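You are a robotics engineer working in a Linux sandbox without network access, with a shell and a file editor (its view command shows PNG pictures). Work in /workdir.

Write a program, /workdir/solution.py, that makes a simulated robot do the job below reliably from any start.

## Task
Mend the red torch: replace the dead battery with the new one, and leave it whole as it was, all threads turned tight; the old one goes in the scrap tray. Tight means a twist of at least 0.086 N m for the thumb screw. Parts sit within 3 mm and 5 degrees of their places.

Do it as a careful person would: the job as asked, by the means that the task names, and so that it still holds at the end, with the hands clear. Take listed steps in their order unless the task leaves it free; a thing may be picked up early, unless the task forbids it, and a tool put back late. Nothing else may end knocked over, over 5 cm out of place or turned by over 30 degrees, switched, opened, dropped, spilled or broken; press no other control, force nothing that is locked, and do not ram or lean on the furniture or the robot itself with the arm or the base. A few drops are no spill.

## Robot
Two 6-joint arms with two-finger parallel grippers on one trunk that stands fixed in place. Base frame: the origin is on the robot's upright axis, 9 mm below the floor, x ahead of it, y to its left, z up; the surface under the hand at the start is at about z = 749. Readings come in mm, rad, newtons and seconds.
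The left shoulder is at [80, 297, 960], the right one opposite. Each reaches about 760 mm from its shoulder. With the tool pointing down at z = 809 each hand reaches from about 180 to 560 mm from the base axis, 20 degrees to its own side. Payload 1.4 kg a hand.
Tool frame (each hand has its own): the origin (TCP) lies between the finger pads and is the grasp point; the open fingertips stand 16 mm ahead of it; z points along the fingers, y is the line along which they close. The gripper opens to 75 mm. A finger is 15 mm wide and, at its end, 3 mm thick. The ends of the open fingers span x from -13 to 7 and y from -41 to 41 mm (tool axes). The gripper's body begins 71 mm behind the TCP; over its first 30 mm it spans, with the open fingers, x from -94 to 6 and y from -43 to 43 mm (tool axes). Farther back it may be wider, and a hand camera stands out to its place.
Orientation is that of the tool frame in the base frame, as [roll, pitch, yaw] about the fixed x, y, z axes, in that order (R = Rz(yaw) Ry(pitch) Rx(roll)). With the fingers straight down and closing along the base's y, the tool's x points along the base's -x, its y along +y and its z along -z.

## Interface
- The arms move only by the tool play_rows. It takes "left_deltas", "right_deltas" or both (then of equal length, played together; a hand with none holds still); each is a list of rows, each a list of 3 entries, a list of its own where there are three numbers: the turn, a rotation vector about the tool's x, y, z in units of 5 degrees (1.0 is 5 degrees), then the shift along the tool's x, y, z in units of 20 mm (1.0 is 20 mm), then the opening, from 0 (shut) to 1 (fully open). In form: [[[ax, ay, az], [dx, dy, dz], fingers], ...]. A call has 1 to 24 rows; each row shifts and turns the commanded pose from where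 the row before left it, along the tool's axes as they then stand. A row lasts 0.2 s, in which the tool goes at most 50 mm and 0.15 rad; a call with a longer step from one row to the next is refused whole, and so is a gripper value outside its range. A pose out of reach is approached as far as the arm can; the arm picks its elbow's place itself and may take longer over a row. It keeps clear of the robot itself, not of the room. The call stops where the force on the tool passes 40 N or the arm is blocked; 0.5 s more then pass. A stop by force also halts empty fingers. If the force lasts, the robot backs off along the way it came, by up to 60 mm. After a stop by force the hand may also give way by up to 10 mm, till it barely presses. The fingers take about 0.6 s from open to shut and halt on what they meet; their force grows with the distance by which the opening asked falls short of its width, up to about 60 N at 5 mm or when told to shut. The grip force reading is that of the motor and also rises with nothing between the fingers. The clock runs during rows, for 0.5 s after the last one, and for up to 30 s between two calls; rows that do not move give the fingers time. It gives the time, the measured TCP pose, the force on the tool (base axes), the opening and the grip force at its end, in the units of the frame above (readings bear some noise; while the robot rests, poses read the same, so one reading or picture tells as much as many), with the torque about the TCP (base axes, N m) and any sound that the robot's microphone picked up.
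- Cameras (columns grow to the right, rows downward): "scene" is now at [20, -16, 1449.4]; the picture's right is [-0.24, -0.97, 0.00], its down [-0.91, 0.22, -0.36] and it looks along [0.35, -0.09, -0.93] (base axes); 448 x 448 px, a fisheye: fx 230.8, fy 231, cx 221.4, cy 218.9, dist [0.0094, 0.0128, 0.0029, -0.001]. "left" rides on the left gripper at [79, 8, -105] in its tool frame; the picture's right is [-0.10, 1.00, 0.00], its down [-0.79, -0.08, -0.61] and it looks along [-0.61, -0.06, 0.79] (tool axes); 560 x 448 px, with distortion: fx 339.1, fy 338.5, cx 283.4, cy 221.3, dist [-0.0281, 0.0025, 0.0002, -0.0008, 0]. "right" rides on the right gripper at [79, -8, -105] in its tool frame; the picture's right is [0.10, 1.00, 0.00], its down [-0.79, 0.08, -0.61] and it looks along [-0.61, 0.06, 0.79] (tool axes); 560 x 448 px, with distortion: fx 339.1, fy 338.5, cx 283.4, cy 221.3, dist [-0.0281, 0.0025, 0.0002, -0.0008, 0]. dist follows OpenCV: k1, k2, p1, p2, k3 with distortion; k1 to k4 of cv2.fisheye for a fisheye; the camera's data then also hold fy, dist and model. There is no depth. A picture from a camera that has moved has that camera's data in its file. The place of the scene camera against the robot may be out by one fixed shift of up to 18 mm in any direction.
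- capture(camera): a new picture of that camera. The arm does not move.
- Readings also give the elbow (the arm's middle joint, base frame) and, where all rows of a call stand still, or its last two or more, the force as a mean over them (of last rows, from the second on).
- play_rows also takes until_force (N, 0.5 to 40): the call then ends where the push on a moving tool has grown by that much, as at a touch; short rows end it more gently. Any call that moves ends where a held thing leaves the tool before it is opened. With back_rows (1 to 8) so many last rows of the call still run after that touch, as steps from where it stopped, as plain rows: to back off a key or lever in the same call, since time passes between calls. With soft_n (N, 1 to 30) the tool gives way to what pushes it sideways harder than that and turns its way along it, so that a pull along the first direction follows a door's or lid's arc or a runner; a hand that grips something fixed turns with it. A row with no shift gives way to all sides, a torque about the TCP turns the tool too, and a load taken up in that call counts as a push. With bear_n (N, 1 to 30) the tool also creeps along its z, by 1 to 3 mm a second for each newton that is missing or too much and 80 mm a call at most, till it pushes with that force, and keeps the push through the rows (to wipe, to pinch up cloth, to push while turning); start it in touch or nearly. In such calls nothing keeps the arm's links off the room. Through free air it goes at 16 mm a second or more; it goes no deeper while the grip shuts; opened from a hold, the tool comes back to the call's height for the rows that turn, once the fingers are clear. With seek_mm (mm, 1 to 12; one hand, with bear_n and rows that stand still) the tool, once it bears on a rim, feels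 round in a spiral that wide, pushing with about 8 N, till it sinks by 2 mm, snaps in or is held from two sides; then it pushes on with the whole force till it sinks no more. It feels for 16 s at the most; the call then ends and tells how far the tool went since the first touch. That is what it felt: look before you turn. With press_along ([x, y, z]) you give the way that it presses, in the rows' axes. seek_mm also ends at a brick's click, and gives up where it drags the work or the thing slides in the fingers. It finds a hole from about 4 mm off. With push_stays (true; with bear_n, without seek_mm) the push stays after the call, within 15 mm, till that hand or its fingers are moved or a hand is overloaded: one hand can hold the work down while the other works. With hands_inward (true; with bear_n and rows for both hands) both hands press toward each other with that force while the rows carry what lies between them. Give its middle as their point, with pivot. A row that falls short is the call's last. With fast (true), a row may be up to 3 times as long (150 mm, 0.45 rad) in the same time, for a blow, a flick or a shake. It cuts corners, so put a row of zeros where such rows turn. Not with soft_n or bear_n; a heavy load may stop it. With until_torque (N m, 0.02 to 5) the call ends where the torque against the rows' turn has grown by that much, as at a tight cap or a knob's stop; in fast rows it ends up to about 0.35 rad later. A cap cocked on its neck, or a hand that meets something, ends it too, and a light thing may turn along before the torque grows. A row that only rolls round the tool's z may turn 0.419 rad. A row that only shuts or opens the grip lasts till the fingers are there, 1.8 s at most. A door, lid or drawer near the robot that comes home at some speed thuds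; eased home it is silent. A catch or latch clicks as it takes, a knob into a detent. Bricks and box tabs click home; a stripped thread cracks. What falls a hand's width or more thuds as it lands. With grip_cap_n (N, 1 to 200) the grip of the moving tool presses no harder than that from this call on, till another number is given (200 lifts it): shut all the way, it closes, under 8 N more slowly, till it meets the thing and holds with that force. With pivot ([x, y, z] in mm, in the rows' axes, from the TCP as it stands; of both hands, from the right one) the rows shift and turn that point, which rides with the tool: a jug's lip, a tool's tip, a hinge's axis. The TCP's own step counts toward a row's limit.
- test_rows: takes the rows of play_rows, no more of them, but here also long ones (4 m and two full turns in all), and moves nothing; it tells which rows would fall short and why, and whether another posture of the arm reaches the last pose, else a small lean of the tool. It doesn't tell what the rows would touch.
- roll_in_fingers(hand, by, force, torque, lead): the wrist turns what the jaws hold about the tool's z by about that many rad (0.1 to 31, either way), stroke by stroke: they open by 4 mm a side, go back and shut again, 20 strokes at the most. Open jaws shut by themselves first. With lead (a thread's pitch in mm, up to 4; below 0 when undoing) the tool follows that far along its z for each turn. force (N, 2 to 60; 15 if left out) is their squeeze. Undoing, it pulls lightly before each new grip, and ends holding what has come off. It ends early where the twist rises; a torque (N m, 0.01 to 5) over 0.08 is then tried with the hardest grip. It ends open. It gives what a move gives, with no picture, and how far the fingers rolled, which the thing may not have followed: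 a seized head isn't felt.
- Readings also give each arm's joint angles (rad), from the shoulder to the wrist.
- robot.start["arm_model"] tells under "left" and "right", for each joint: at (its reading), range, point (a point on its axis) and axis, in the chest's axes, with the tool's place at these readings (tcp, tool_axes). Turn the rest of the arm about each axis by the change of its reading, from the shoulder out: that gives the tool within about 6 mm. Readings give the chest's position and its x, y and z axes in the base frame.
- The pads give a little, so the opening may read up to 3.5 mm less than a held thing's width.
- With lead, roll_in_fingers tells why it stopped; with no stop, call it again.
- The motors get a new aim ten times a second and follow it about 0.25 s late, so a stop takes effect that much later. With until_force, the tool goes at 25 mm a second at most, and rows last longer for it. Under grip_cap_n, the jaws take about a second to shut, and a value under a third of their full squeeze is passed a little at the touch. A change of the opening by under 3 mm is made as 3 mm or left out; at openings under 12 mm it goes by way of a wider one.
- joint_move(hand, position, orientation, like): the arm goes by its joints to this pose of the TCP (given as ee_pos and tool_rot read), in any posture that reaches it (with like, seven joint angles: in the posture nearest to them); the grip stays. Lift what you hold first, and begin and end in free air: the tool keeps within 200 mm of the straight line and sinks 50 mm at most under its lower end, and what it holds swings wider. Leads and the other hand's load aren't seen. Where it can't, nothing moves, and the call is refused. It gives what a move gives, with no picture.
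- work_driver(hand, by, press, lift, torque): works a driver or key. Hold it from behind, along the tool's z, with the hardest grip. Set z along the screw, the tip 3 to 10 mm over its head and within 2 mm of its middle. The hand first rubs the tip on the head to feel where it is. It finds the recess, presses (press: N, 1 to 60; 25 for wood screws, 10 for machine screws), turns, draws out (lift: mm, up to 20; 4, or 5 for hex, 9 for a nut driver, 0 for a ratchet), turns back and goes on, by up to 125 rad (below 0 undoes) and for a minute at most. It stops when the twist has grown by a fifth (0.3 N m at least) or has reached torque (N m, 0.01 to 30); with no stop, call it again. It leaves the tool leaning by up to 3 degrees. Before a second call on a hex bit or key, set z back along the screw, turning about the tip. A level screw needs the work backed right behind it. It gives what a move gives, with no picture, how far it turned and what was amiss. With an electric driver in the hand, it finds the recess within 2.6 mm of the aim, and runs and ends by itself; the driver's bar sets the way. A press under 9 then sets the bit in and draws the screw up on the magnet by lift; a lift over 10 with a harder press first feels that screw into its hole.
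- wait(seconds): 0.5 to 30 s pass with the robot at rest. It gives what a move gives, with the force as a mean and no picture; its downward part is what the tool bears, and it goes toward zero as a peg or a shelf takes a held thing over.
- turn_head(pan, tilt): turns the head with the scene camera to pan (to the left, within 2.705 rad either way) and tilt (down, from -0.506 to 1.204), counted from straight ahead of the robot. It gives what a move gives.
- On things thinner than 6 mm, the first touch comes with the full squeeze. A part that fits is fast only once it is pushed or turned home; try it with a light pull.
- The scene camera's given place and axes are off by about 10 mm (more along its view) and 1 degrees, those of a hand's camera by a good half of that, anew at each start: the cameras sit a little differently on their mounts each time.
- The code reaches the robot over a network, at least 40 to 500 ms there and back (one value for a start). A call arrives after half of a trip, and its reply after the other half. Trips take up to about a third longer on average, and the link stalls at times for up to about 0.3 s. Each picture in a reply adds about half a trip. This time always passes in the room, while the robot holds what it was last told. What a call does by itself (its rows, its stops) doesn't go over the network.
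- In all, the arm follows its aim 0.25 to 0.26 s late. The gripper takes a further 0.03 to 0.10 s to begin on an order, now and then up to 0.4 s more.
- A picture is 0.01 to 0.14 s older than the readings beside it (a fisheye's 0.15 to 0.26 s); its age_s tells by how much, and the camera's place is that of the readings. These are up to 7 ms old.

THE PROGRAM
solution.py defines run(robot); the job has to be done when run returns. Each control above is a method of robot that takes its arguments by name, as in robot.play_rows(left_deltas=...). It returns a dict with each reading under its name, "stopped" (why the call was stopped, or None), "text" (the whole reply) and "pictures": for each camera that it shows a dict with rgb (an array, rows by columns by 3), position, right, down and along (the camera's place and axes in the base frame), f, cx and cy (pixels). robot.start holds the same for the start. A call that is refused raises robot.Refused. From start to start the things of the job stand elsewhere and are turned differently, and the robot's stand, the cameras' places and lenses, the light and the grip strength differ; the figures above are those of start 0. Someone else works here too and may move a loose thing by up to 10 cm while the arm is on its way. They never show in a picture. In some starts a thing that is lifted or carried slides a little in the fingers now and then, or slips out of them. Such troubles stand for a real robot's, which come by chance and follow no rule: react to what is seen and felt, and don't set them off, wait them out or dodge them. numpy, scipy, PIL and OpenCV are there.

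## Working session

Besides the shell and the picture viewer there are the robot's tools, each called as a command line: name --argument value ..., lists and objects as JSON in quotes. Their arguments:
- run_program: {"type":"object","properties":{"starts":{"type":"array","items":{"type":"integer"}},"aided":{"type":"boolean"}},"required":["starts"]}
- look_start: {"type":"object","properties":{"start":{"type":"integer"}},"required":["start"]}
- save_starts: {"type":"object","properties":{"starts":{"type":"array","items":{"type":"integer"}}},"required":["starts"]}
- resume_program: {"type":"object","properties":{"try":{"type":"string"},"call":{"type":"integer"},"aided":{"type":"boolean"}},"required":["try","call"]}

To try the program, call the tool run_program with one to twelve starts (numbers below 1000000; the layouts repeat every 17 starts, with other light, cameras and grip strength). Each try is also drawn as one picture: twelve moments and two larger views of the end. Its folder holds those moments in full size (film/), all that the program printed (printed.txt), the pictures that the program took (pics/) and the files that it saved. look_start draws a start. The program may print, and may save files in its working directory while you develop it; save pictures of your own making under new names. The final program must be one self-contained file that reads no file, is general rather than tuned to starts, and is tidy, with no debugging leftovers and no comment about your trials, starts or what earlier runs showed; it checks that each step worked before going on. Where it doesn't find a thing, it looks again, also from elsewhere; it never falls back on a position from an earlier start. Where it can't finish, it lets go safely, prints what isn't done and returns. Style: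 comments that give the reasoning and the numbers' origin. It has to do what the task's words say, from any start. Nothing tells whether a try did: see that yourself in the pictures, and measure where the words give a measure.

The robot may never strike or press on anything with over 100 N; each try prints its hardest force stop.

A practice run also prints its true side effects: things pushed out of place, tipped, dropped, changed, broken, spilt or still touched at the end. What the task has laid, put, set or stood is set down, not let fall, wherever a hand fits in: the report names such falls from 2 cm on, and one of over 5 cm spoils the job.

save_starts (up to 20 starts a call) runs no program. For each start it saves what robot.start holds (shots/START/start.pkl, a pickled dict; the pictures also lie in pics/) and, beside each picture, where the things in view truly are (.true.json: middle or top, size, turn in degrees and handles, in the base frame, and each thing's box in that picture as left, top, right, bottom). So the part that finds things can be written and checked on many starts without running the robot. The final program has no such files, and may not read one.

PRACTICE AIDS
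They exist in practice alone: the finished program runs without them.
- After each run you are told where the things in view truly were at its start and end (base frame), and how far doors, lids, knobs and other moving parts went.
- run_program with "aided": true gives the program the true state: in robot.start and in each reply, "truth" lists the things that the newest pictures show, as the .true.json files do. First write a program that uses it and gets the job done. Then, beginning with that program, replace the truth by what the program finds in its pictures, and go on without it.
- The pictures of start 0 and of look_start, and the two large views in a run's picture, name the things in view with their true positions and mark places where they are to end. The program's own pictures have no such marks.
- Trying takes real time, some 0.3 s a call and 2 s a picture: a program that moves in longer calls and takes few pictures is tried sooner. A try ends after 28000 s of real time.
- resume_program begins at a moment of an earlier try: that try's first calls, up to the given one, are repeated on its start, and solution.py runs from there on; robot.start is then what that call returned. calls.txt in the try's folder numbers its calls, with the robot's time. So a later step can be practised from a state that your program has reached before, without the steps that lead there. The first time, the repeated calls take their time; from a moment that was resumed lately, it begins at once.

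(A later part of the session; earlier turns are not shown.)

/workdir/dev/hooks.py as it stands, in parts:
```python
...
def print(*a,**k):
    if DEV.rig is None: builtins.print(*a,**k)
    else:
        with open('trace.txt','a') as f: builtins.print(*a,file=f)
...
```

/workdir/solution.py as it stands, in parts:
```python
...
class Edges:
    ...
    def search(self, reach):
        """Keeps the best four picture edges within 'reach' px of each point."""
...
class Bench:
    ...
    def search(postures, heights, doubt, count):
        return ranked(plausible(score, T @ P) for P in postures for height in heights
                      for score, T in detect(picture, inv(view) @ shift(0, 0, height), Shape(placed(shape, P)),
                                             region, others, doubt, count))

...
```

run_program --starts '[1200,1201,1202,1203,1204,1205,1206,1207,1208,1209,1210,1211]'

```text
start 1200: the program ran to its end; ended at 916 s after 666 calls; force stops 0; side effects: none; picture: runs/113_start1200/film.png
truly, at the start (base frame, mm): new battery middle [667.0, 164.0, 747.0], turned -100.0 degrees; case cover middle [388.0, 187.0, 792.0], turned -39.0 degrees; grip clip middle [390.0, 247.0, 775.0], turned -39.0 degrees; thumb screw middle [300.0, 240.0, 791.0], turned -39.0 degrees; thumb screw middle [410.0, 151.0, 791.0], turned -39.0 degrees; scrap tray top [452.0, -45.0, 736.0], turned -39.0 degrees; leaflet middle [494.0, 424.0, 865.0], turned -44.0 degrees; torch body middle [388.0, 187.0, 769.0], turned -39.0 degrees; scrap tray middle [452.0, -45.0, 745.0], turned -39.0 degrees; brown mailer right lid wing middle [64.0, 540.0, 734.0], turned to 0.0 degrees (shut 90.0, open 0.0)
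truly, at the end (base frame, mm): case cover middle [387.0, 187.0, 792.0], turned -39.0 degrees; grip clip middle [389.0, 246.0, 775.0], turned -40.0 degrees; thumb screw middle [409.0, 150.0, 791.0], turned -167.0 degrees; dead battery middle [453.0, -46.0, 751.0], turned -39.0 degrees; scrap tray top [452.0, -45.0, 736.0], turned -39.0 degrees; leaflet middle [494.0, 424.0, 865.0], turned -44.0 degrees; torch body middle [387.0, 187.0, 769.0], turned -39.0 degrees; scrap tray middle [452.0, -45.0, 745.0], turned -39.0 degrees; brown mailer right lid wing middle [64.0, 540.0, 734.0], turned to 0.0 degrees (shut 90.0, open 0.0); brown mailer tuck flap middle [39.0, 661.0, 734.0], turned to -0.0 degrees (shut 90.0, open 0.0); brown mailer lid middle [-9.0, 600.0, 734.0], turned to -0.0 degrees (shut 90.0, open 0.0)
truly, parts that move: brown mailer right lid wing turns from 90 (shut) to 0 (open) degrees: 0 at the start, 0 to 0 on the way, 0 at the end; brown mailer tuck flap turns from 90 (shut) to 0 (open) degrees: -0 at the start, -0 to -0 on the way, -0 at the end; brown mailer lid turns from 90 (shut) to 0 (open) degrees: -0 at the start, -0 to -0 on the way, -0 at the end; brown mailer right front ear turns from 90 (shut) to 0 (open) degrees: -0 at the start, -0 to -0 on the way, -0 at the end; brown mailer back wall turns from 90 (shut) to 0 (open) degrees: -0 at the start, -0 to -0 on the way, -0 at the end; brown mailer front wall turns from 90 (shut) to 0 (open) degrees: 0 at the start, 0 to 0 on the way, 0 at the end
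The torch is mended.

start 1201: the program ran to its end; ended at 1202 s after 692 calls; force stops 0; side effects: none; picture: runs/113_start1201/film.png
truly, at the start (base frame, mm): new battery middle [648.0, 62.0, 761.0], turned 60.0 degrees; case cover middle [479.0, 146.0, 805.0], turned -50.0 degrees; grip clip middle [492.0, 204.0, 789.0], turned -50.0 degrees; thumb screw middle [403.0, 215.0, 804.0], turned -50.0 degrees; scrap tray top [496.0, -94.0, 750.0], turned -50.0 degrees; torch body middle [479.0, 146.0, 783.0], turned -50.0 degrees; brown mailer right inner wall middle [161.0, 383.0, 747.0], turned to -0.0 degrees (shut 90.0, open 0.0); scrap tray middle [496.0, -94.0, 758.0], turned -50.0 degrees; brown mailer right back ear middle [172.0, 498.0, 747.0], turned to 0.0 degrees (shut 90.0, open 0.0); leaflet middle [668.0, 395.0, 878.0], turned -45.0 degrees; brown mailer right lid wing middle [232.0, 556.0, 747.0], turned to 0.0 degrees (shut 90.0, open 0.0)
truly, at the end (base frame, mm): case cover middle [478.0, 146.0, 805.0], turned -50.0 degrees; grip clip middle [492.0, 204.0, 789.0], turned -50.0 degrees; thumb screw middle [493.0, 106.0, 804.0], turned 20.0 degrees; dead battery middle [496.0, -94.0, 765.0], turned -51.0 degrees; scrap tray top [496.0, -94.0, 750.0], turned -50.0 degrees; brown mailer right inner wall middle [161.0, 383.0, 747.0], turned to -0.0 degrees (shut 90.0, open 0.0); brown mailer right back ear middle [172.0, 498.0, 747.0], turned to 0.0 degrees (shut 90.0, open 0.0); brown mailer right lid wing middle [232.0, 556.0, 747.0], turned to 0.0 degrees (shut 90.0, open 0.0); brown mailer lid middle [171.0, 630.0, 747.0], turned to -0.0 degrees (shut 90.0, open 0.0); brown mailer back wall middle [108.0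, 578.0, 747.0], turned to -0.0 degrees (shut 90.0, open 0.0); brown mailer tuck flap middle [231.0, 679.0, 747.0], turned to -0.0 degrees (shut 90.0, open 0.0); brown mailer middle [44.0, 525.0, 747.0], turned -50.0 degrees; scrap tray middle [496.0, -94.0, 758.0], turned -50.0 degrees; leaflet middle [668.0, 395.0, 878.0], turned -45.0 degrees; brown mailer front wall middle [-19.0, 472.0, 747.0], turned to 0.0 degrees (shut 90.0, open 0.0); torch body middle [479.0, 146.0, 783.0], turned -50.0 degrees
truly, parts that move: brown mailer right inner wall turns from 90 (shut) to 0 (open) degrees: -0 at the start, -0 to -0 on the way, -0 at the end; brown mailer right back ear turns from 90 (shut) to 0 (open) degrees: 0 at the start, 0 to 0 on the way, 0 at the end; brown mailer right lid wing turns from 90 (shut) to 0 (open) degrees: 0 at the start, 0 to 0 on the way, 0 at the end; brown mailer lid turns from 90 (shut) to 0 (open) degrees: -0 at the start, -0 to -0 on the way, -0 at the end; brown mailer back wall turns from 90 (shut) to 0 (open) degrees: -0 at the start, -0 to -0 on the way, -0 at the end; brown mailer front wall turns from 90 (shut) to 0 (open) degrees: 0 at the start, 0 to 0 on the way, 0 at the end; brown mailer left lid wing turns from 90 (shut) to 0 (open) degrees: 0 at the start, 0 to 0 on the way, 0 at the end; brown mailer tuck flap turns from 90 (shut) to 0 (open) degrees: -0 at the start, -0 to -0 on the way, -0 at the end
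Trying to take the side lamp out: the left arm stopped in row 2 (left hand): the held thing left the tool; the commanded pose is now the measured one.
The torch is mended.

start 1202: the program ran to its end; ended at 1029 s after 779 calls; force stops 0; side effects: none; picture: runs/113_start1202/film.png
truly, at the start (base frame, mm): new battery middle [689.0, -47.0, 759.0], turned 102.0 degrees; case cover middle [491.0, 65.0, 804.0], turned -46.0 degrees; grip clip middle [500.0, 124.0, 787.0], turned -46.0 degrees; thumb screw middle [410.0, 128.0, 803.0], turned -46.0 degrees; thumb screw middle [509.0, 26.0, 803.0], turned -46.0 degrees; scrap tray top [528.0, -173.0, 748.0], turned -46.0 degrees; brown mailer right inner wall middle [156.0, 276.0, 746.0], turned to -0.0 degrees (shut 90.0, open 0.0); torch body middle [491.0, 65.0, 781.0], turned -46.0 degrees; brown mailer right lid wing middle [212.0, 454.0, 746.0], turned to 0.0 degrees (shut 90.0, open 0.0); scrap tray middle [528.0, -173.0, 757.0], turned -46.0 degrees; brown mailer back wall middle [87.0, 466.0, 746.0], turned to -0.0 degrees (shut 90.0, open 0.0)
truly, at the end (base frame, mm): case cover middle [491.0, 65.0, 804.0], turned -45.0 degrees; grip clip middle [500.0, 124.0, 787.0], turned -46.0 degrees; thumb screw middle [508.0, 26.0, 803.0], turned -48.0 degrees; dead battery middle [533.0, -181.0, 763.0], turned -46.0 degrees; scrap tray top [528.0, -173.0, 748.0], turned -46.0 degrees; brown mailer right lid wing middle [212.0, 454.0, 746.0], turned to 0.0 degrees (shut 90.0, open 0.0); brown mailer lid middle [146.0, 523.0, 746.0], turned to -0.0 degrees (shut 90.0, open 0.0); brown mailer tuck flap middle [201.0, 577.0, 746.0], turned to -0.0 degrees (shut 90.0, open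 0.0); brown mailer right inner wall middle [156.0, 276.0, 746.0], turned to -0.0 degrees (shut 90.0, open 0.0); leaflet middle [328.0, 720.0, 877.0], turned -46.0 degrees; brown mailer left back ear middle [15.0, 539.0, 746.0], turned to 0.0 degrees (shut 90.0, open 0.0); scrap tray middle [528.0, -173.0, 757.0], turned -46.0 degrees; brown mailer left outer wall middle [-52.0, 491.0, 746.0], turned to -0.0 degrees (shut 90.0, open 0.0)
truly, parts that move: brown mailer right inner wall turns from 90 (shut) to 0 (open) degrees: -0 at the start, -0 to -0 on the way, -0 at the end; brown mailer right lid wing turns from 90 (shut) to 0 (open) degrees: 0 at the start, 0 to 0 on the way, 0 at the end; brown mailer back wall turns from 90 (shut) to 0 (open) degrees: -0 at the start, -0 to -0 on the way, -0 at the end; brown mailer tuck flap turns from 90 (shut) to 0 (open) degrees: -0 at the start, -0 to -0 on the way, -0 at the end; brown mailer lid turns from 90 (shut) to 0 (open) degrees: -0 at the start, -0 to -0 on the way, -0 at the end; brown mailer left lid wing turns from 90 (shut) to 0 (open) degrees: 0 at the start, 0 to 0 on the way, 0 at the end; brown mailer left back ear turns from 90 (shut) to 0 (open) degrees: 0 at the start, 0 to 0 on the way, 0 at the end; brown mailer left outer wall turns from 90 (shut) to 0 (open) degrees: -0 at the start, -0 to -0 on the way, -0 at the end
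The torch is mended.

start 1203: the program ran to its end; ended at 1103 s after 766 calls; force stops 0; side effects: none; picture: runs/113_start1203/film.png
truly, at the start (base frame, mm): new battery middle [717.0, 6.0, 749.0], turned 4.0 degrees; case cover middle [478.0, 69.0, 794.0], turned -42.0 degrees; grip clip middle [483.0, 128.0, 778.0], turned -42.0 degrees; thumb screw middle [392.0, 126.0, 793.0], turned -42.0 degrees; thumb screw middle [498.0, 31.0, 793.0], turned -42.0 degrees; scrap tray top [532.0, -166.0, 738.0], turned -42.0 degrees; brown mailer right lid wing middle [171.0, 437.0, 736.0], turned to 0.0 degrees (shut 90.0, open 0.0); leaflet middle [267.0, 710.0, 867.0], turned -42.0 degrees; brown mailer tuck flap middle [152.0, 558.0, 736.0], turned to -0.0 degrees (shut 90.0, open 0.0); brown mailer lid middle [100.0, 500.0, 736.0], turned to -0.0 degrees (shut 90.0, open 0.0); torch body middle [478.0, 69.0, 771.0], turned -42.0 degrees; brown mailer left lid wing middle [29.0, 563.0, 736.0], turned to 0.0 degrees (shut 90.0, open 0.0); scrap tray middle [532.0, -166.0, 747.0], turned -42.0 degrees; brown mailer right inner wall middle [128.0, 255.0, 736.0], turned to -0.0 degrees (shut 90.0, open 0.0); brown mailer left outer wall middle [-95.0, 454.0, 736.0], turned to -0.0 degrees (shut 90.0, open 0.0); brown mailer front wall middle [-64.0, 315.0, 736.0], turned to 0.0 degrees (shut 90.0, open 0.0)
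truly, at the end (base frame, mm): case cover middle [477.0, 69.0, 794.0], turned -41.0 degrees; grip clip middle [482.0, 128.0, 778.0], turned -42.0 degrees; thumb screw middle [391.0, 126.0, 793.0], turned -171.0 degrees; thumb screw middle [497.0, 31.0, 793.0], turned -76.0 degrees; dead battery middle [531.0, -169.0, 753.0], turned -42.0 degrees; scrap tray top [532.0, -166.0, 738.0], turned -42.0 degrees; brown mailer tuck flap middle [152.0, 558.0, 736.0], turned to -0.0 degrees (shut 90.0, open 0.0); brown mailer lid middle [100.0, 500.0, 736.0], turned to -0.0 degrees (shut 90.0, open 0.0); leaflet middle [267.0, 710.0, 867.0], turned -42.0 degrees; brown mailer left lid wing middle [29.0, 563.0, 736.0], turned to 0.0 degrees (shut 90.0, open 0.0); scrap tray middle [532.0, -166.0, 747.0], turned -42.0 degrees
truly, parts that move: brown mailer right lid wing turns from 90 (shut) to 0 (open) degrees: 0 at the start, 0 to 0 on the way, 0 at the end; brown mailer tuck flap turns from 90 (shut) to 0 (open) degrees: -0 at the start, -0 to -0 on the way, -0 at the end; brown mailer lid turns from 90 (shut) to 0 (open) degrees: -0 at the start, -0 to -0 on the way, -0 at the end; brown mailer left lid wing turns from 90 (shut) to 0 (open) degrees: 0 at the start, 0 to 0 on the way, 0 at the end; brown mailer right inner wall turns from 90 (shut) to 0 (open) degrees: -0 at the start, -0 to -0 on the way, -0 at the end; brown mailer left outer wall turns from 90 (shut) to 0 (open) degrees: -0 at the start, -0 to -0 on the way, -0 at the end; brown mailer front wall turns from 90 (shut) to 0 (open) degrees: 0 at the start, 0 to 0 on the way, 0 at the end; brown mailer right wall top turns from 90 (shut) to 0 (open) degrees: -0 at the start, -0 to -0 on the way, -0 at the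 end
The torch is mended.

start 1204: the program ran to its end; ended at 1070 s after 701 calls; force stops 0; side effects: none; picture: runs/113_start1204/film.png
truly, at the start (base frame, mm): new battery middle [608.0, -30.0, 750.0], turned 146.0 degrees; case cover middle [401.0, 120.0, 794.0], turned -42.0 degrees; grip clip middle [407.0, 180.0, 778.0], turned -42.0 degrees; thumb screw middle [316.0, 178.0, 793.0], turned -42.0 degrees; thumb screw middle [421.0, 83.0, 793.0], turned -42.0 degrees; scrap tray top [453.0, -115.0, 739.0], turned -42.0 degrees; scrap tray middle [453.0, -115.0, 747.0], turned -42.0 degrees; torch body middle [401.0, 120.0, 772.0], turned -42.0 degrees; leaflet middle [631.0, 258.0, 868.0], turned -27.0 degrees
truly, at the end (base frame, mm): case cover middle [401.0, 121.0, 794.0], turned -42.0 degrees; grip clip middle [406.0, 180.0, 778.0], turned -42.0 degrees; thumb screw middle [421.0, 83.0, 793.0], turned -164.0 degrees; dead battery middle [455.0, -114.0, 754.0], turned -42.0 degrees; scrap tray top [453.0, -115.0, 739.0], turned -42.0 degrees; scrap tray middle [453.0, -115.0, 747.0], turned -42.0 degrees; leaflet middle [631.0, 258.0, 868.0], turned -27.0 degrees; brown mailer tuck flap middle [80.0, 613.0, 736.0], turned to -0.0 degrees (shut 90.0, open 0.0); torch body middle [401.0, 120.0, 772.0], turned -42.0 degrees; brown mailer lid middle [28.0, 555.0, 736.0], turned to -0.0 degrees (shut 90.0, open 0.0); leaflet middle [197.0, 764.0, 868.0], turned -42.0 degrees; brown mailer back wall middle [-27.0, 495.0, 736.0], turned to -0.0 degrees (shut 90.0, open 0.0)
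truly, parts that move: brown mailer tuck flap turns from 90 (shut) to 0 (open) degrees: -0 at the start, -0 to -0 on the way, -0 at the end; brown mailer lid turns from 90 (shut) to 0 (open) degrees: -0 at the start, -0 to -0 on the way, -0 at the end; brown mailer back wall turns from 90 (shut) to 0 (open) degrees: -0 at the start, -0 to -0 on the way, -0 at the end; brown mailer right inner wall turns from 90 (shut) to 0 (open) degrees: -0 at the start, -0 to -0 on the way, -0 at the end; brown mailer right lid wing turns from 90 (shut) to 0 (open) degrees: 0 at the start, 0 to 0 on the way, 0 at the end; brown mailer front wall turns from 90 (shut) to 0 (open) degrees: 0 at the start, 0 to 0 on the way, 0 at the end; brown mailer left lid wing turns from 90 (shut) to 0 (open) degrees: 0 at the start, 0 to 0 on the way, 0 at the end; brown mailer left back ear turns from 90 (shut) to 0 (open) degrees: 0 at the start, 0 to 0 on the way, 0 at the end
Trying to fit the new battery: the new battery doesn't go in.
Trying to put the cover back: the left arm stopped in row 3 (left hand): the held thing left the tool; the commanded pose is now the measured one.
The torch is mended.

start 1205: the program ran to its end; ended at 1102 s after 751 calls; force stops 0; side effects: none; picture: runs/113_start1205/film.png
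truly, at the start (base frame, mm): new battery middle [661.0, -97.0, 758.0], turned -56.0 degrees; case cover middle [505.0, 65.0, 802.0], turned -39.0 degrees; grip clip middle [507.0, 124.0, 786.0], turned -39.0 degrees; thumb screw middle [417.0, 118.0, 801.0], turned -39.0 degrees; scrap tray top [570.0, -167.0, 747.0], turned -39.0 degrees; brown mailer right lid wing middle [182.0, 418.0, 744.0], turned to 0.0 degrees (shut 90.0, open 0.0); brown mailer tuck flap middle [157.0, 538.0, 744.0], turned to -0.0 degrees (shut 90.0, open 0.0); leaflet middle [265.0, 696.0, 875.0], turned -39.0 degrees; brown mailer lid middle [108.0, 478.0, 744.0], turned to -0.0 degrees (shut 90.0, open 0.0); brown mailer left lid wing middle [34.0, 538.0, 744.0], turned to 0.0 degrees (shut 90.0, open 0.0); torch body middle [505.0, 65.0, 779.0], turned -39.0 degrees; brown mailer right inner wall middle [147.0, 235.0, 744.0], turned to -0.0 degrees (shut 90.0, open 0.0); scrap tray middle [570.0, -167.0, 755.0], turned -39.0 degrees; brown mailer left outer wall middle [-85.0, 423.0, 744.0], turned to -0.0 degrees (shut 90.0, open 0.0); brown mailer front wall middle [-48.0, 286.0, 744.0], turned to 0.0 degrees (shut 90.0, open 0.0); brown mailer left wall top middle [-112.0, 444.0, 744.0], turned to -0.0 degrees (shut 90.0, open 0.0)
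truly, at the end (base frame, mm): case cover middle [507.0, 64.0, 802.0], turned -39.0 degrees; grip clip middle [509.0, 123.0, 786.0], turned -40.0 degrees; thumb screw middle [419.0, 117.0, 801.0], turned -169.0 degrees; thumb screw middle [528.0, 27.0, 801.0], turned -22.0 degrees; dead battery middle [571.0, -170.0, 762.0], turned -39.0 degrees; scrap tray top [570.0, -167.0, 747.0], turned -39.0 degrees; brown mailer right lid wing middle [182.0, 418.0, 744.0], turned to 0.0 degrees (shut 90.0, open 0.0); brown mailer tuck flap middle [157.0, 538.0, 744.0], turned to -0.0 degrees (shut 90.0, open 0.0); leaflet middle [265.0, 696.0, 875.0], turned -39.0 degrees; brown mailer left lid wing middle [34.0, 538.0, 744.0], turned to 0.0 degrees (shut 90.0, open 0.0); scrap tray middle [570.0, -167.0, 755.0], turned -39.0 degrees
truly, parts that move: brown mailer right lid wing turns from 90 (shut) to 0 (open) degrees: 0 at the start, 0 to 0 on the way, 0 at the end; brown mailer tuck flap turns from 90 (shut) to 0 (open) degrees: -0 at the start, -0 to -0 on the way, -0 at the end; brown mailer lid turns from 90 (shut) to 0 (open) degrees: -0 at the start, -0 to -0 on the way, -0 at the end; brown mailer left lid wing turns from 90 (shut) to 0 (open) degrees: 0 at the start, 0 to 0 on the way, 0 at the end; brown mailer right inner wall turns from 90 (shut) to 0 (open) degrees: -0 at the start, -0 to -0 on the way, -0 at the end; brown mailer left outer wall turns from 90 (shut) to 0 (open) degrees: -0 at the start, -0 to -0 on the way, -0 at the end; brown mailer front wall turns from 90 (shut) to 0 (open) degrees: 0 at the start, 0 to 0 on the way, 0 at the end; brown mailer left wall top turns from 90 (shut) to 0 (open) degrees: -0 at the start, -0 to -0 on the way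, -0 at the end
The torch is mended.

start 1206: the program ran to its end; ended at 904 s after 645 calls; force stops 0; side effects: none; picture: runs/113_start1206/film.png
truly, at the start (base frame, mm): new battery middle [642.0, 160.0, 764.0], turned 121.0 degrees; case cover middle [450.0, 148.0, 808.0], turned -38.0 degrees; grip clip middle [452.0, 208.0, 792.0], turned -38.0 degrees; thumb screw middle [361.0, 200.0, 807.0], turned -38.0 degrees; scrap tray top [518.0, -83.0, 753.0], turned -38.0 degrees; torch body middle [450.0, 148.0, 785.0], turned -38.0 degrees; scrap tray middle [518.0, -83.0, 761.0], turned -38.0 degrees; leaflet middle [612.0, 400.0, 881.0], turned -42.0 degrees
truly, at the end (base frame, mm): case cover middle [450.0, 148.0, 808.0], turned -38.0 degrees; grip clip middle [451.0, 208.0, 792.0], turned -38.0 degrees; thumb screw middle [361.0, 200.0, 807.0], turned -167.0 degrees; thumb screw middle [472.0, 112.0, 807.0], turned -116.0 degrees; dead battery middle [516.0, -82.0, 768.0], turned -39.0 degrees; scrap tray top [518.0, -83.0, 753.0], turned -38.0 degrees; brown mailer right lid wing middle [122.0, 497.0, 750.0], turned to 0.0 degrees (shut 90.0, open 0.0); leaflet middle [612.0, 400.0, 881.0], turned -42.0 degrees; brown mailer tuck flap middle [95.0, 617.0, 750.0], turned to -0.0 degrees (shut 90.0, open 0.0); brown mailer lid middle [47.0, 556.0, 750.0], turned to -0.0 degrees (shut 90.0, open 0.0); torch body middle [450.0, 148.0, 785.0], turned -38.0 degrees; brown mailer back wall middle [-3.0, 492.0, 750.0], turned to -0.0 degrees (shut 90.0, open 0.0); leaflet middle [201.0, 776.0, 881.0], turned -38.0 degrees; brown mailer middle [-54.0, 427.0, 750.0], turned -38.0 degrees
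truly, parts that move: brown mailer tuck flap turns from 90 (shut) to 0 (open) degrees: -0 at the start, -0 to -0 on the way, -0 at the end; brown mailer lid turns from 90 (shut) to 0 (open) degrees: -0 at the start, -0 to -0 on the way, -0 at the end; brown mailer back wall turns from 90 (shut) to 0 (open) degrees: -0 at the start, -0 to -0 on the way, -0 at the end; brown mailer right lid wing turns from 90 (shut) to 0 (open) degrees: 0 at the start, 0 to 0 on the way, 0 at the end; brown mailer right inner wall turns from 90 (shut) to 0 (open) degrees: -0 at the start, -0 to -0 on the way, -0 at the end; brown mailer left lid wing turns from 90 (shut) to 0 (open) degrees: 0 at the start, 0 to 0 on the way, 0 at the end; brown mailer left back ear turns from 90 (shut) to 0 (open) degrees: 0 at the start, 0 to 0 on the way, 0 at the end
Trying to lift the cover off: the left arm stopped in row 7 (left hand): the held thing left the tool; the commanded pose is now the measured one.
The torch is mended.

start 1207: the program ran to its end; ended at 923 s after 667 calls; force stops 0; side effects: none; picture: runs/113_start1207/film.png
truly, at the start (base frame, mm): new battery middle [593.0, -122.0, 746.0], turned -117.0 degrees; case cover middle [435.0, 94.0, 791.0], turned -51.0 degrees; grip clip middle [449.0, 152.0, 775.0], turned -51.0 degrees; thumb screw middle [360.0, 163.0, 790.0], turned -51.0 degrees; thumb screw middle [450.0, 54.0, 790.0], turned -51.0 degrees; scrap tray top [452.0, -146.0, 735.0], turned -51.0 degrees; brown mailer right lid wing middle [189.0, 505.0, 733.0], turned to 0.0 degrees (shut 90.0, open 0.0); brown mailer lid middle [129.0, 578.0, 733.0], turned to -0.0 degrees (shut 90.0, open 0.0); brown mailer tuck flap middle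 [189.0, 628.0, 733.0], turned to -0.0 degrees (shut 90.0, open 0.0); brown mailer back wall middle [66.0, 527.0, 733.0], turned to -0.0 degrees (shut 90.0, open 0.0); brown mailer right inner wall middle [119.0, 332.0, 733.0], turned to -0.0 degrees (shut 90.0, open 0.0); scrap tray middle [452.0, -146.0, 744.0], turned -51.0 degrees; torch body middle [435.0, 94.0, 768.0], turned -51.0 degrees; leaflet middle [327.0, 760.0, 864.0], turned -51.0 degrees; brown mailer middle [2.0, 474.0, 733.0], turned -51.0 degrees; brown mailer left lid wing middle [69.0, 652.0, 733.0], turned to 0.0 degrees (shut 90.0, open 0.0)
truly, at the end (base frame, mm): case cover middle [435.0, 94.0, 791.0], turned -51.0 degrees; grip clip middle [449.0, 152.0, 775.0], turned -51.0 degrees; thumb screw middle [449.0, 54.0, 790.0], turned -76.0 degrees; dead battery middle [453.0, -149.0, 750.0], turned -52.0 degrees; scrap tray top [452.0, -146.0, 735.0], turned -51.0 degrees; brown mailer right lid wing middle [189.0, 505.0, 733.0], turned to 0.0 degrees (shut 90.0, open 0.0); scrap tray middle [452.0, -146.0, 744.0], turned -51.0 degrees; brown mailer lid middle [129.0, 578.0, 733.0], turned to -0.0 degrees (shut 90.0, open 0.0); brown mailer tuck flap middle [189.0, 628.0, 733.0], turned to -0.0 degrees (shut 90.0, open 0.0); brown mailer back wall middle [66.0, 527.0, 733.0], turned to -0.0 degrees (shut 90.0, open 0.0); leaflet middle [327.0, 760.0, 864.0], turned -51.0 degrees; brown mailer middle [2.0, 474.0, 733.0], turned -51.0 degrees; brown mailer left back ear middle [0.0, 605.0, 733.0], turned to 0.0 degrees (shut 90.0, open 0.0); torch body middle [435.0, 94.0, 768.0], turned -51.0 degrees; brown mailer front wall middle [-62.0, 422.0, 733.0], turned to 0.0 degrees (shut 90.0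, open 0.0); leaflet middle [687.0, 265.0, 864.0], turned -57.0 degrees
truly, parts that move: brown mailer right lid wing turns from 90 (shut) to 0 (open) degrees: 0 at the start, 0 to 0 on the way, 0 at the end; brown mailer lid turns from 90 (shut) to 0 (open) degrees: -0 at the start, -0 to -0 on the way, -0 at the end; brown mailer tuck flap turns from 90 (shut) to 0 (open) degrees: -0 at the start, -0 to -0 on the way, -0 at the end; brown mailer back wall turns from 90 (shut) to 0 (open) degrees: -0 at the start, -0 to -0 on the way, -0 at the end; brown mailer right inner wall turns from 90 (shut) to 0 (open) degrees: -0 at the start, -0 to -0 on the way, -0 at the end; brown mailer left lid wing turns from 90 (shut) to 0 (open) degrees: 0 at the start, 0 to 0 on the way, 0 at the end; brown mailer right back ear turns from 90 (shut) to 0 (open) degrees: 0 at the start, 0 to 0 on the way, 0 at the end; brown mailer left back ear turns from 90 (shut) to 0 (open) degrees: 0 at the start, 0 to 0 on the way, 0 at the end
The torch is mended.

start 1208: the program ran to its end; ended at 1006 s after 665 calls; force stops 0; side effects: none; picture: runs/113_start1208/film.png
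truly, at the start (base frame, mm): new battery middle [636.0, 26.0, 754.0], turned -160.0 degrees; case cover middle [467.0, 171.0, 799.0], turned -47.0 degrees; grip clip middle [477.0, 230.0, 783.0], turned -47.0 degrees; thumb screw middle [387.0, 235.0, 798.0], turned -47.0 degrees; scrap tray top [500.0, -67.0, 743.0], turned -47.0 degrees; torch body middle [467.0, 171.0, 776.0], turned -47.0 degrees; scrap tray middle [500.0, -67.0, 752.0], turned -47.0 degrees; brown mailer right lid wing middle [195.0, 565.0, 741.0], turned to 0.0 degrees (shut 90.0, open 0.0); leaflet middle [627.0, 430.0, 872.0], turned -44.0 degrees
truly, at the end (base frame, mm): case cover middle [467.0, 171.0, 799.0], turned -47.0 degrees; grip clip middle [477.0, 230.0, 783.0], turned -46.0 degrees; thumb screw middle [483.0, 132.0, 798.0], turned -44.0 degrees; dead battery middle [497.0, -68.0, 758.0], turned -47.0 degrees; scrap tray top [500.0, -67.0, 743.0], turned -47.0 degrees; brown mailer right lid wing middle [195.0, 565.0, 741.0], turned to 0.0 degrees (shut 90.0, open 0.0); leaflet middle [627.0, 430.0, 872.0], turned -44.0 degrees; scrap tray middle [500.0, -67.0, 752.0], turned -47.0 degrees; brown mailer lid middle [130.0, 635.0, 741.0], turned to -0.0 degrees (shut 90.0, open 0.0); brown mailer back wall middle [70.0, 579.0, 741.0], turned to -0.0 degrees (shut 90.0, open 0.0); torch body middle [467.0, 171.0, 776.0], turned -47.0 degrees; brown mailer tuck flap middle [186.0, 688.0, 741.0], turned to -0.0 degrees (shut 90.0, open 0.0); brown mailer middle [10.0, 522.0, 741.0], turned -47.0 degrees; brown mailer front wall middle [-51.0, 465.0, 741.0], turned to 0.0 degrees (shut 90.0, open 0.0); leaflet middle [315.0, 829.0, 872.0], turned -47.0 degrees; brown mailer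 left lid wing middle [64.0, 704.0, 741.0], turned to 0.0 degrees (shut 90.0, open 0.0)
truly, parts that move: brown mailer right lid wing turns from 90 (shut) to 0 (open) degrees: 0 at the start, 0 to 0 on the way, 0 at the end; brown mailer lid turns from 90 (shut) to 0 (open) degrees: -0 at the start, -0 to -0 on the way, -0 at the end; brown mailer back wall turns from 90 (shut) to 0 (open) degrees: -0 at the start, -0 to -0 on the way, -0 at the end; brown mailer front wall turns from 90 (shut) to 0 (open) degrees: 0 at the start, 0 to 0 on the way, 0 at the end; brown mailer left lid wing turns from 90 (shut) to 0 (open) degrees: 0 at the start, 0 to 0 on the way, 0 at the end; brown mailer right inner wall turns from 90 (shut) to 0 (open) degrees: -0 at the start, -0 to -0 on the way, -0 at the end; brown mailer right back ear turns from 90 (shut) to 0 (open) degrees: 0 at the start, 0 to 0 on the way, 0 at the end; brown mailer tuck flap turns from 90 (shut) to 0 (open) degrees: -0 at the start, -0 to -0 on the way, -0 at the end
Trying to put the cover back: the left arm stopped in row 1 (left hand): the held thing left the tool; the commanded pose is now the measured one.
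Trying to put the cover back: the left arm stopped in row 5 (left hand): the held thing left the tool; the commanded pose is now the measured one.
The torch is mended.

start 1209: the program ran to its end; ended at 1176 s after 795 calls; force stops 0; side effects: none; picture: runs/113_start1209/film.png
truly, at the start (base frame, mm): new battery middle [685.0, -13.0, 753.0], turned -2.0 degrees; case cover middle [500.0, 73.0, 797.0], turned -41.0 degrees; grip clip middle [504.0, 133.0, 781.0], turned -41.0 degrees; thumb screw middle [414.0, 130.0, 796.0], turned -41.0 degrees; thumb screw middle [521.0, 36.0, 796.0], turned -41.0 degrees; scrap tray top [555.0, -161.0, 742.0], turned -41.0 degrees; torch body middle [500.0, 73.0, 774.0], turned -41.0 degrees; brown mailer right inner wall middle [149.0, 257.0, 739.0], turned to -0.0 degrees (shut 90.0, open 0.0); scrap tray middle [555.0, -161.0, 750.0], turned -41.0 degrees; brown mailer right lid wing middle [191.0, 439.0, 739.0], turned to 0.0 degrees (shut 90.0, open 0.0)
truly, at the end (base frame, mm): case cover middle [499.0, 73.0, 797.0], turned -41.0 degrees; grip clip middle [504.0, 133.0, 781.0], turned -41.0 degrees; thumb screw middle [413.0, 129.0, 796.0], turned -174.0 degrees; thumb screw middle [520.0, 36.0, 796.0], turned -51.0 degrees; dead battery middle [555.0, -164.0, 757.0], turned -41.0 degrees; scrap tray top [555.0, -161.0, 742.0], turned -41.0 degrees; brown mailer right lid wing middle [191.0, 439.0, 739.0], turned to 0.0 degrees (shut 90.0, open 0.0); brown mailer tuck flap middle [171.0, 560.0, 739.0], turned to -0.0 degrees (shut 90.0, open 0.0); brown mailer lid middle [120.0, 502.0, 739.0], turned to -0.0 degrees (shut 90.0, open 0.0); brown mailer right inner wall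 middle [149.0, 257.0, 739.0], turned to -0.0 degrees (shut 90.0, open 0.0); leaflet middle [285.0, 714.0, 870.0], turned -41.0 degrees; brown mailer left back ear middle [-12.0, 508.0, 739.0], turned to 0.0 degrees (shut 90.0, open 0.0); scrap tray middle [555.0, -161.0, 750.0], turned -41.0 degrees
truly, parts that move: brown mailer right inner wall turns from 90 (shut) to 0 (open) degrees: -0 at the start, -0 to -0 on the way, -0 at the end; brown mailer right lid wing turns from 90 (shut) to 0 (open) degrees: 0 at the start, 0 to 0 on the way, 0 at the end; brown mailer tuck flap turns from 90 (shut) to 0 (open) degrees: -0 at the start, -0 to -0 on the way, -0 at the end; brown mailer lid turns from 90 (shut) to 0 (open) degrees: -0 at the start, -0 to -0 on the way, -0 at the end; brown mailer left lid wing turns from 90 (shut) to 0 (open) degrees: 0 at the start, 0 to 0 on the way, 0 at the end; brown mailer left back ear turns from 90 (shut) to 0 (open) degrees: 0 at the start, 0 to 0 on the way, 0 at the end; brown mailer right wall top turns from 90 (shut) to 0 (open) degrees: -0 at the start, -0 to -0 on the way, -0 at the end; brown mailer right outer wall turns from 90 (shut) to 0 (open) degrees: -0 at the start, -0 to -0 on the way, -0 at the end
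Trying to put the front screw back: the left arm stopped in row 7 (left hand): the held thing left the tool; the commanded pose is now the measured one.
The torch is mended.

start 1210: the program ran to its end; ended at 933 s after 657 calls; force stops 0; side effects: none; picture: runs/113_start1210/film.png
truly, at the start (base frame, mm): new battery middle [609.0, 179.0, 752.0], turned -48.0 degrees; case cover middle [464.0, 163.0, 797.0], turned -42.0 degrees; grip clip middle [469.0, 223.0, 781.0], turned -42.0 degrees; thumb screw middle [378.0, 220.0, 796.0], turned -42.0 degrees; thumb screw middle [484.0, 126.0, 796.0], turned -42.0 degrees; scrap tray top [517.0, -71.0, 741.0], turned -42.0 degrees; torch body middle [464.0, 163.0, 774.0], turned -42.0 degrees; scrap tray middle [517.0, -71.0, 750.0], turned -42.0 degrees; leaflet middle [713.0, 353.0, 870.0], turned -41.0 degrees
truly, at the end (base frame, mm): case cover middle [463.0, 163.0, 797.0], turned -42.0 degrees; grip clip middle [468.0, 223.0, 781.0], turned -42.0 degrees; thumb screw middle [483.0, 126.0, 796.0], turned -42.0 degrees; dead battery middle [514.0, -70.0, 756.0], turned -42.0 degrees; scrap tray top [517.0, -71.0, 741.0], turned -42.0 degrees; brown mailer right lid wing middle [158.0, 532.0, 739.0], turned to 0.0 degrees (shut 90.0, open 0.0); brown mailer lid middle [87.0, 596.0, 739.0], turned to -0.0 degrees (shut 90.0, open 0.0); brown mailer tuck flap middle [139.0, 653.0, 739.0], turned to -0.0 degrees (shut 90.0, open 0.0); brown mailer back wall middle [33.0, 535.0, 739.0], turned to -0.0 degrees (shut 90.0, open 0.0); torch body middle [463.0, 163.0, 774.0], turned -42.0 degrees; brown mailer middle [-23.0, 473.0, 739.0], turned -42.0 degrees; leaflet middle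 [255.0, 805.0, 870.0], turned -42.0 degrees; scrap tray middle [517.0, -71.0, 750.0], turned -42.0 degrees; leaflet middle [713.0, 353.0, 870.0], turned -41.0 degrees; brown mailer left lid wing middle [16.0, 659.0, 739.0], turned to 0.0 degrees (shut 90.0, open 0.0)
truly, parts that move: brown mailer lid turns from 90 (shut) to 0 (open) degrees: -0 at the start, -0 to -0 on the way, -0 at the end; brown mailer tuck flap turns from 90 (shut) to 0 (open) degrees: -0 at the start, -0 to -0 on the way, -0 at the end; brown mailer back wall turns from 90 (shut) to 0 (open) degrees: -0 at the start, -0 to -0 on the way, -0 at the end; brown mailer left lid wing turns from 90 (shut) to 0 (open) degrees: 0 at the start, 0 to 0 on the way, 0 at the end; brown mailer right lid wing turns from 90 (shut) to 0 (open) degrees: 0 at the start, 0 to 0 on the way, 0 at the end; brown mailer right inner wall turns from 90 (shut) to 0 (open) degrees: -0 at the start, -0 to -0 on the way, -0 at the end; brown mailer right wall top turns from 90 (shut) to 0 (open) degrees: -0 at the start, -0 to -0 on the way, -0 at the end; brown mailer right outer wall turns from 90 (shut) to 0 (open) degrees: -0 at the start, -0 to -0 on the way, -0 at the end
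The torch is mended.

start 1211: the program ran to its end; ended at 1105 s after 711 calls; force stops 0; side effects: none; picture: runs/113_start1211/film.png
truly, at the start (base frame, mm): new battery middle [581.0, -5.0, 751.0], turned 52.0 degrees; case cover middle [421.0, 136.0, 796.0], turned -46.0 degrees; grip clip middle [430.0, 195.0, 780.0], turned -46.0 degrees; thumb screw middle [340.0, 200.0, 795.0], turned -46.0 degrees; thumb screw middle [438.0, 97.0, 795.0], turned -46.0 degrees; scrap tray top [456.0, -102.0, 740.0], turned -46.0 degrees; torch body middle [421.0, 136.0, 773.0], turned -46.0 degrees; scrap tray middle [456.0, -102.0, 749.0], turned -46.0 degrees; leaflet middle [724.0, 277.0, 869.0], turned -42.0 degrees
truly, at the end (base frame, mm): case cover middle [420.0, 137.0, 796.0], turned -46.0 degrees; grip clip middle [430.0, 195.0, 780.0], turned -46.0 degrees; thumb screw middle [339.0, 200.0, 795.0], turned -134.0 degrees; thumb screw middle [438.0, 98.0, 795.0], turned 179.0 degrees; dead battery middle [456.0, -103.0, 755.0], turned -46.0 degrees; scrap tray top [456.0, -102.0, 740.0], turned -46.0 degrees; brown mailer right lid wing middle [144.0, 527.0, 738.0], turned to 0.0 degrees (shut 90.0, open 0.0); scrap tray middle [456.0, -102.0, 749.0], turned -46.0 degrees; brown mailer tuck flap middle [134.0, 650.0, 738.0], turned to -0.0 degrees (shut 90.0, open 0.0); brown mailer lid middle [78.0, 596.0, 738.0], turned to -0.0 degrees (shut 90.0, open 0.0); torch body middle [421.0, 137.0, 773.0], turned -46.0 degrees; brown mailer back wall middle [20.0, 540.0, 738.0], turned to -0.0 degrees (shut 90.0, open 0.0); leaflet middle [261.0, 792.0, 869.0], turned -46.0 degrees; brown mailer middle [-40.0, 482.0, 738.0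], turned -46.0 degrees
truly, parts that move: brown mailer tuck flap turns from 90 (shut) to 0 (open) degrees: -0 at the start, -0 to -0 on the way, -0 at the end; brown mailer lid turns from 90 (shut) to 0 (open) degrees: -0 at the start, -0 to -0 on the way, -0 at the end; brown mailer back wall turns from 90 (shut) to 0 (open) degrees: -0 at the start, -0 to -0 on the way, -0 at the end; brown mailer right lid wing turns from 90 (shut) to 0 (open) degrees: 0 at the start, 0 to 0 on the way, 0 at the end; brown mailer right inner wall turns from 90 (shut) to 0 (open) degrees: -0 at the start, -0 to -0 on the way, -0 at the end; brown mailer right back ear turns from 90 (shut) to 0 (open) degrees: 0 at the start, 0 to 0 on the way, 0 at the end; brown mailer front wall turns from 90 (shut) to 0 (open) degrees: 0 at the start, 0 to 0 on the way, 0 at the end; brown mailer left lid wing turns from 90 (shut) to 0 (open) degrees: 0 at the start, 0 to 0 on the way, 0 at the end
Trying to put the rear screw back: the rear screw doesn't go in.
The torch is mended.
```

```bash
cd /workdir && cmp solution.py runs/113_start1200/solution.py && echo same && cat dev/ends.py && python3 dev/ends.py 113; for d in runs/113_*; do echo "$d: $(cat $d/printed.txt | cut -c1-110 | tr '\n' '|')"; done
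```

```text
same
"""montage per try: the last picture that shows the battery in the open torch with the keeper on, and the last picture"""
import sys,glob,cv2,numpy as np,re
tiles=[]
for d in sorted(glob.glob(f'runs/{sys.argv[1]}_start*')):
    fs=sorted(glob.glob(d+'/pics/*_left.png'),key=lambda f:int(re.search(r'(\d+)_left',f)[1]))
    def yellow(f):
        h=cv2.cvtColor(cv2.imread(f),cv2.COLOR_BGR2HSV)[60:330,190:370];return ((h[...,0]>18)&(h[...,0]<34)&(h[...,1]>150)&(h[...,2]>80)).sum()
    y=[yellow(f) for f in fs];k=max(i for i,v in enumerate(y) if v>1200 and i<0.8*len(fs))
    a=cv2.imread(fs[k])[30:330,180:380];b=cv2.imread(fs[-1])[0:400,147:413]
    t=np.hstack([cv2.resize(a,(180,270)),cv2.resize(b,(180,270))]);cv2.putText(t,d[-3:],(3,16),0,0.6,(255,255,0),2);tiles.append(t)
while len(tiles)%4: tiles.append(0*tiles[0])
cv2.imwrite('/tmp/ends.png',np.vstack([np.hstack(tiles[i:i+4]) for i in range(0,len(tiles),4)]))
runs/113_start1200: The torch is mended.|
runs/113_start1201: Trying to take the side lamp out: the left arm stopped in row 2 (left hand): the held thing left the tool; the|The torch is mended.|
runs/113_start1202: The torch is mended.|
runs/113_start1203: The torch is mended.|
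runs/113_start1204: Trying to fit the new battery: the new battery doesn't go in.|Trying to put the cover back: the left arm stopped in row 3 (left hand): the held thing left the tool; the com|The torch is mended.|
runs/113_start1205: The torch is mended.|
runs/113_start1206: Trying to lift the cover off: the left arm stopped in row 7 (left hand): the held thing left the tool; the com|The torch is mended.|
runs/113_start1207: The torch is mended.|
runs/113_start1208: Trying to put the cover back: the left arm stopped in row 1 (left hand): the held thing left the tool; the com|Trying to put the cover back: the left arm stopped in row 5 (left hand): the held thing left the tool; the com|The torch is mended.|
runs/113_start1209: Trying to put the front screw back: the left arm stopped in row 7 (left hand): the held thing left the tool; t|The torch is mended.|
runs/113_start1210: The torch is mended.|
runs/113_start1211: Trying to put the rear screw back: the rear screw doesn't go in.|The torch is mended.|
```

View /tmp/ends.png

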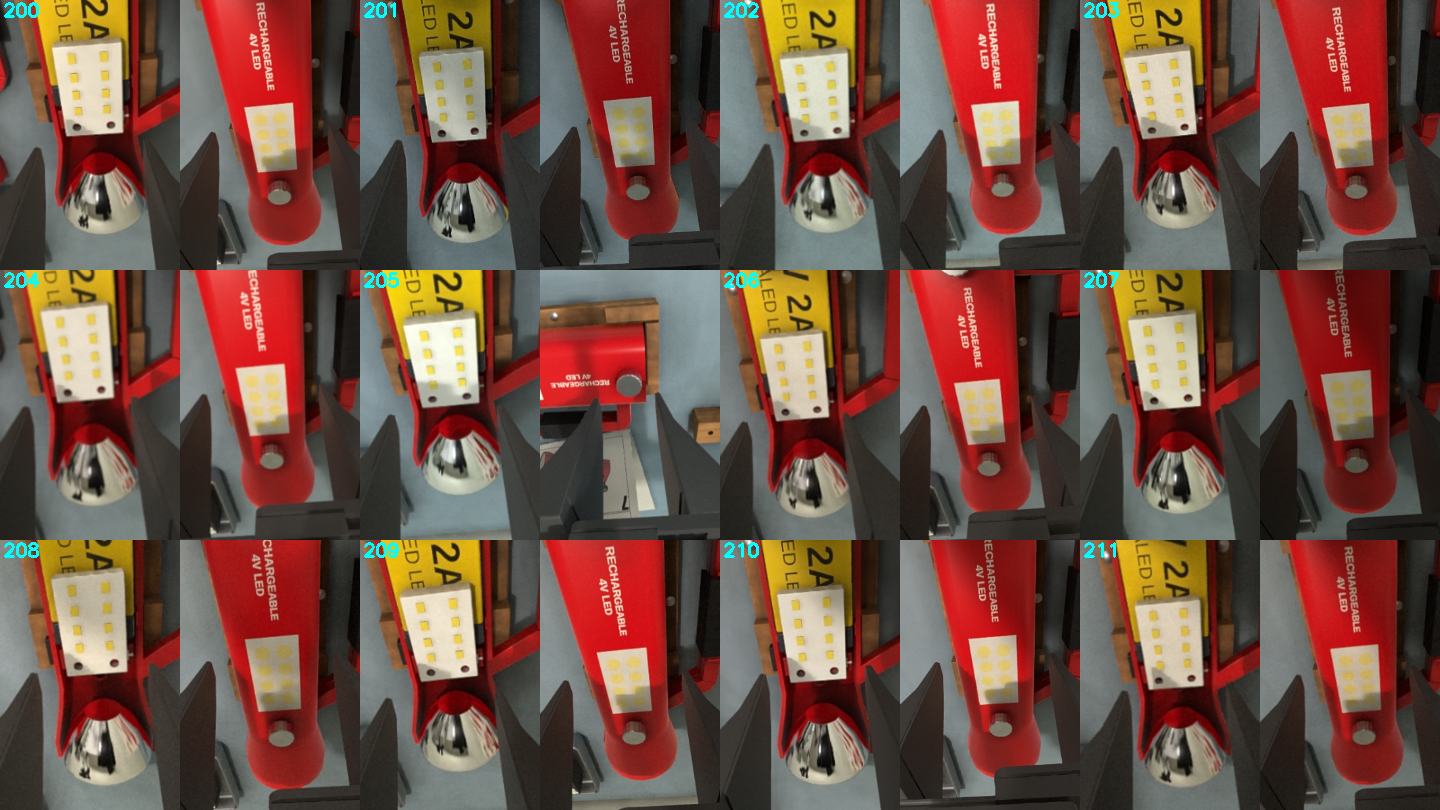

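```bash
cd /workdir && ls runs/113_start1200/film; python3 -c "
import cv2
print(cv2.imread('runs/113_start1200/film.png').shape)"
```

```text
00_0s.png
01_40s.png
02_79s.png
03_113s.png
04_165s.png
05_229s.png
06_289s.png
07_405s.png
08_569s.png
09_700s.png
10_820s.png
11_916s.png
(1000, 1280, 3)
```

View /workdir/runs/113_start1208/film.png

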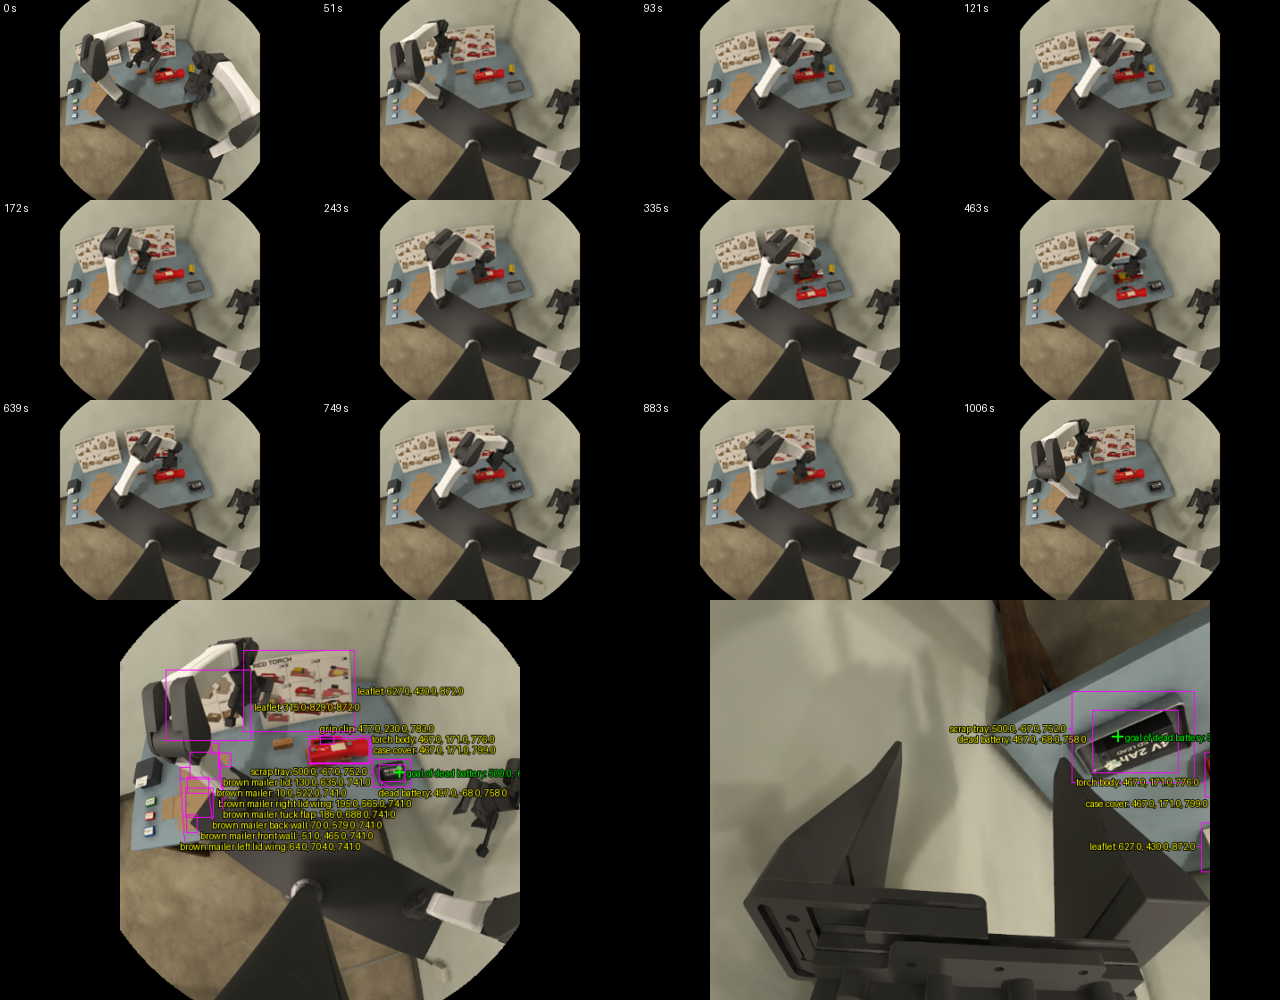

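```bash
cd /workdir && python3 - <<'E'
import glob,cv2,numpy as np,re
tiles=[]
for d in sorted(glob.glob('runs/113_start*')):
    fs=sorted(glob.glob(d+'/pics/*_left.png'),key=lambda f:int(re.search(r'(\d+)_left',f)[1]))
    t=np.hstack([cv2.resize(cv2.imread(f)[0:340,170:400],(122,180)) for f in fs[-4:]]);cv2.putText(t,d[-4:],(3,14),0,0.5,(255,255,0),2);tiles.append(t)
cv2.imwrite('/tmp/rear.png',np.vstack([np.hstack(tiles[i:i+3]) for i in range(0,12,3)]))
E
grep -n "def tighten_screw" -B2 -A32 src/80_screws.py; grep -n "TIGHT\|0\.086\|0\.14" src/80_screws.py; head -30 solution.py
```

```text
149-
150-
151:def tighten_screw(rig, name):
152-    """Turns a screw in till the twist rises, then tries it with a hard grip in short turns, each of
153-    which winds the wrist up to where the pads slip. The 0.14 N m that it has to withstand are the
154-    0.086 asked for, plus what friction in the wrist may add to the reading."""
155-    knob = Knob(rig, name)
156-    arm = knob.arm
157-    for _ in np.arange(0, 14, (knob.high - knob.low) / 360):
158-        knob.grip(knob.high, 30)
159-        try:
160-            knob.turn(knob.low, 2.5, until_torque=0.1)
161-            stopped = False
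162-        except Trouble as trouble:
163-            if "torque" not in str(trouble):
164-                raise
165-            stopped = True
166-        dev_say("twist", arm.twist, knob.height)  #DEV
167-        if stopped or arm.twist > 0.08:
168-            knob.grip(knob.high, 54)
169-            twists = []
170-            for _ in range(6):
171-                knob.turn(knob.yaw - 7, 2.5)
172-                twists.append(arm.twist)
173-            dev_say("proof", 100 * np.array(twists).round(2), knob.height)  #DEV
174-            if np.median(twists[1:]) > 0.14:
175-                break
176-    else:
177-        raise Trouble(f"the {name} doesn't get tight")
178-    knob.release()
179-    arm.move(raised(arm.pose, 30))
180-    knob.look()
181-    if knob.height > 1.5:
182-        raise Trouble(f"the {name} binds before it is down")
153:    which winds the wrist up to where the pads slip. The 0.14 N m that it has to withstand are the
154:    0.086 asked for, plus what friction in the wrist may add to the reading."""
174:            if np.median(twists[1:]) > 0.14:
"""Mends the red torch: takes it apart, swaps its battery and puts it together again.

The torch lies loose in a cradle. From the top down it consists of two thumb screws, the cover
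(clipped to the body at the handle), the side lamp on two pegs, a keeper snapped onto a third peg,
and the battery. The parts come off in that order and go back in the opposite one.

The parts fit with about a millimetre of play, while the arms' readings are off by several
millimetres and degrees. So models of the things are fitted to the hand cameras' pictures, and one
filter keeps both the things' poses and the arms' errors. The arms' joints are soft and there is no
force sensor, so forces are set and measured by how far those springs are wound up.

Each step checks its result by sight, sound or the jaws' opening. If it has failed, the hands are
emptied, what has fallen or been moved is searched for, and the step is begun again.
"""

import contextlib
import functools
import itertools
import re
from typing import NamedTuple

import cv2
import numpy as np
from scipy.optimize import lsq_linear
from scipy.spatial import ConvexHull, KDTree
from scipy.spatial.transform import Rotation

# ---------------------------------------------------------------------------------------------
# Poses are 4 x 4 matrices, lengths are mm, angles are degrees unless a name says otherwise.
# ---------------------------------------------------------------------------------------------
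```

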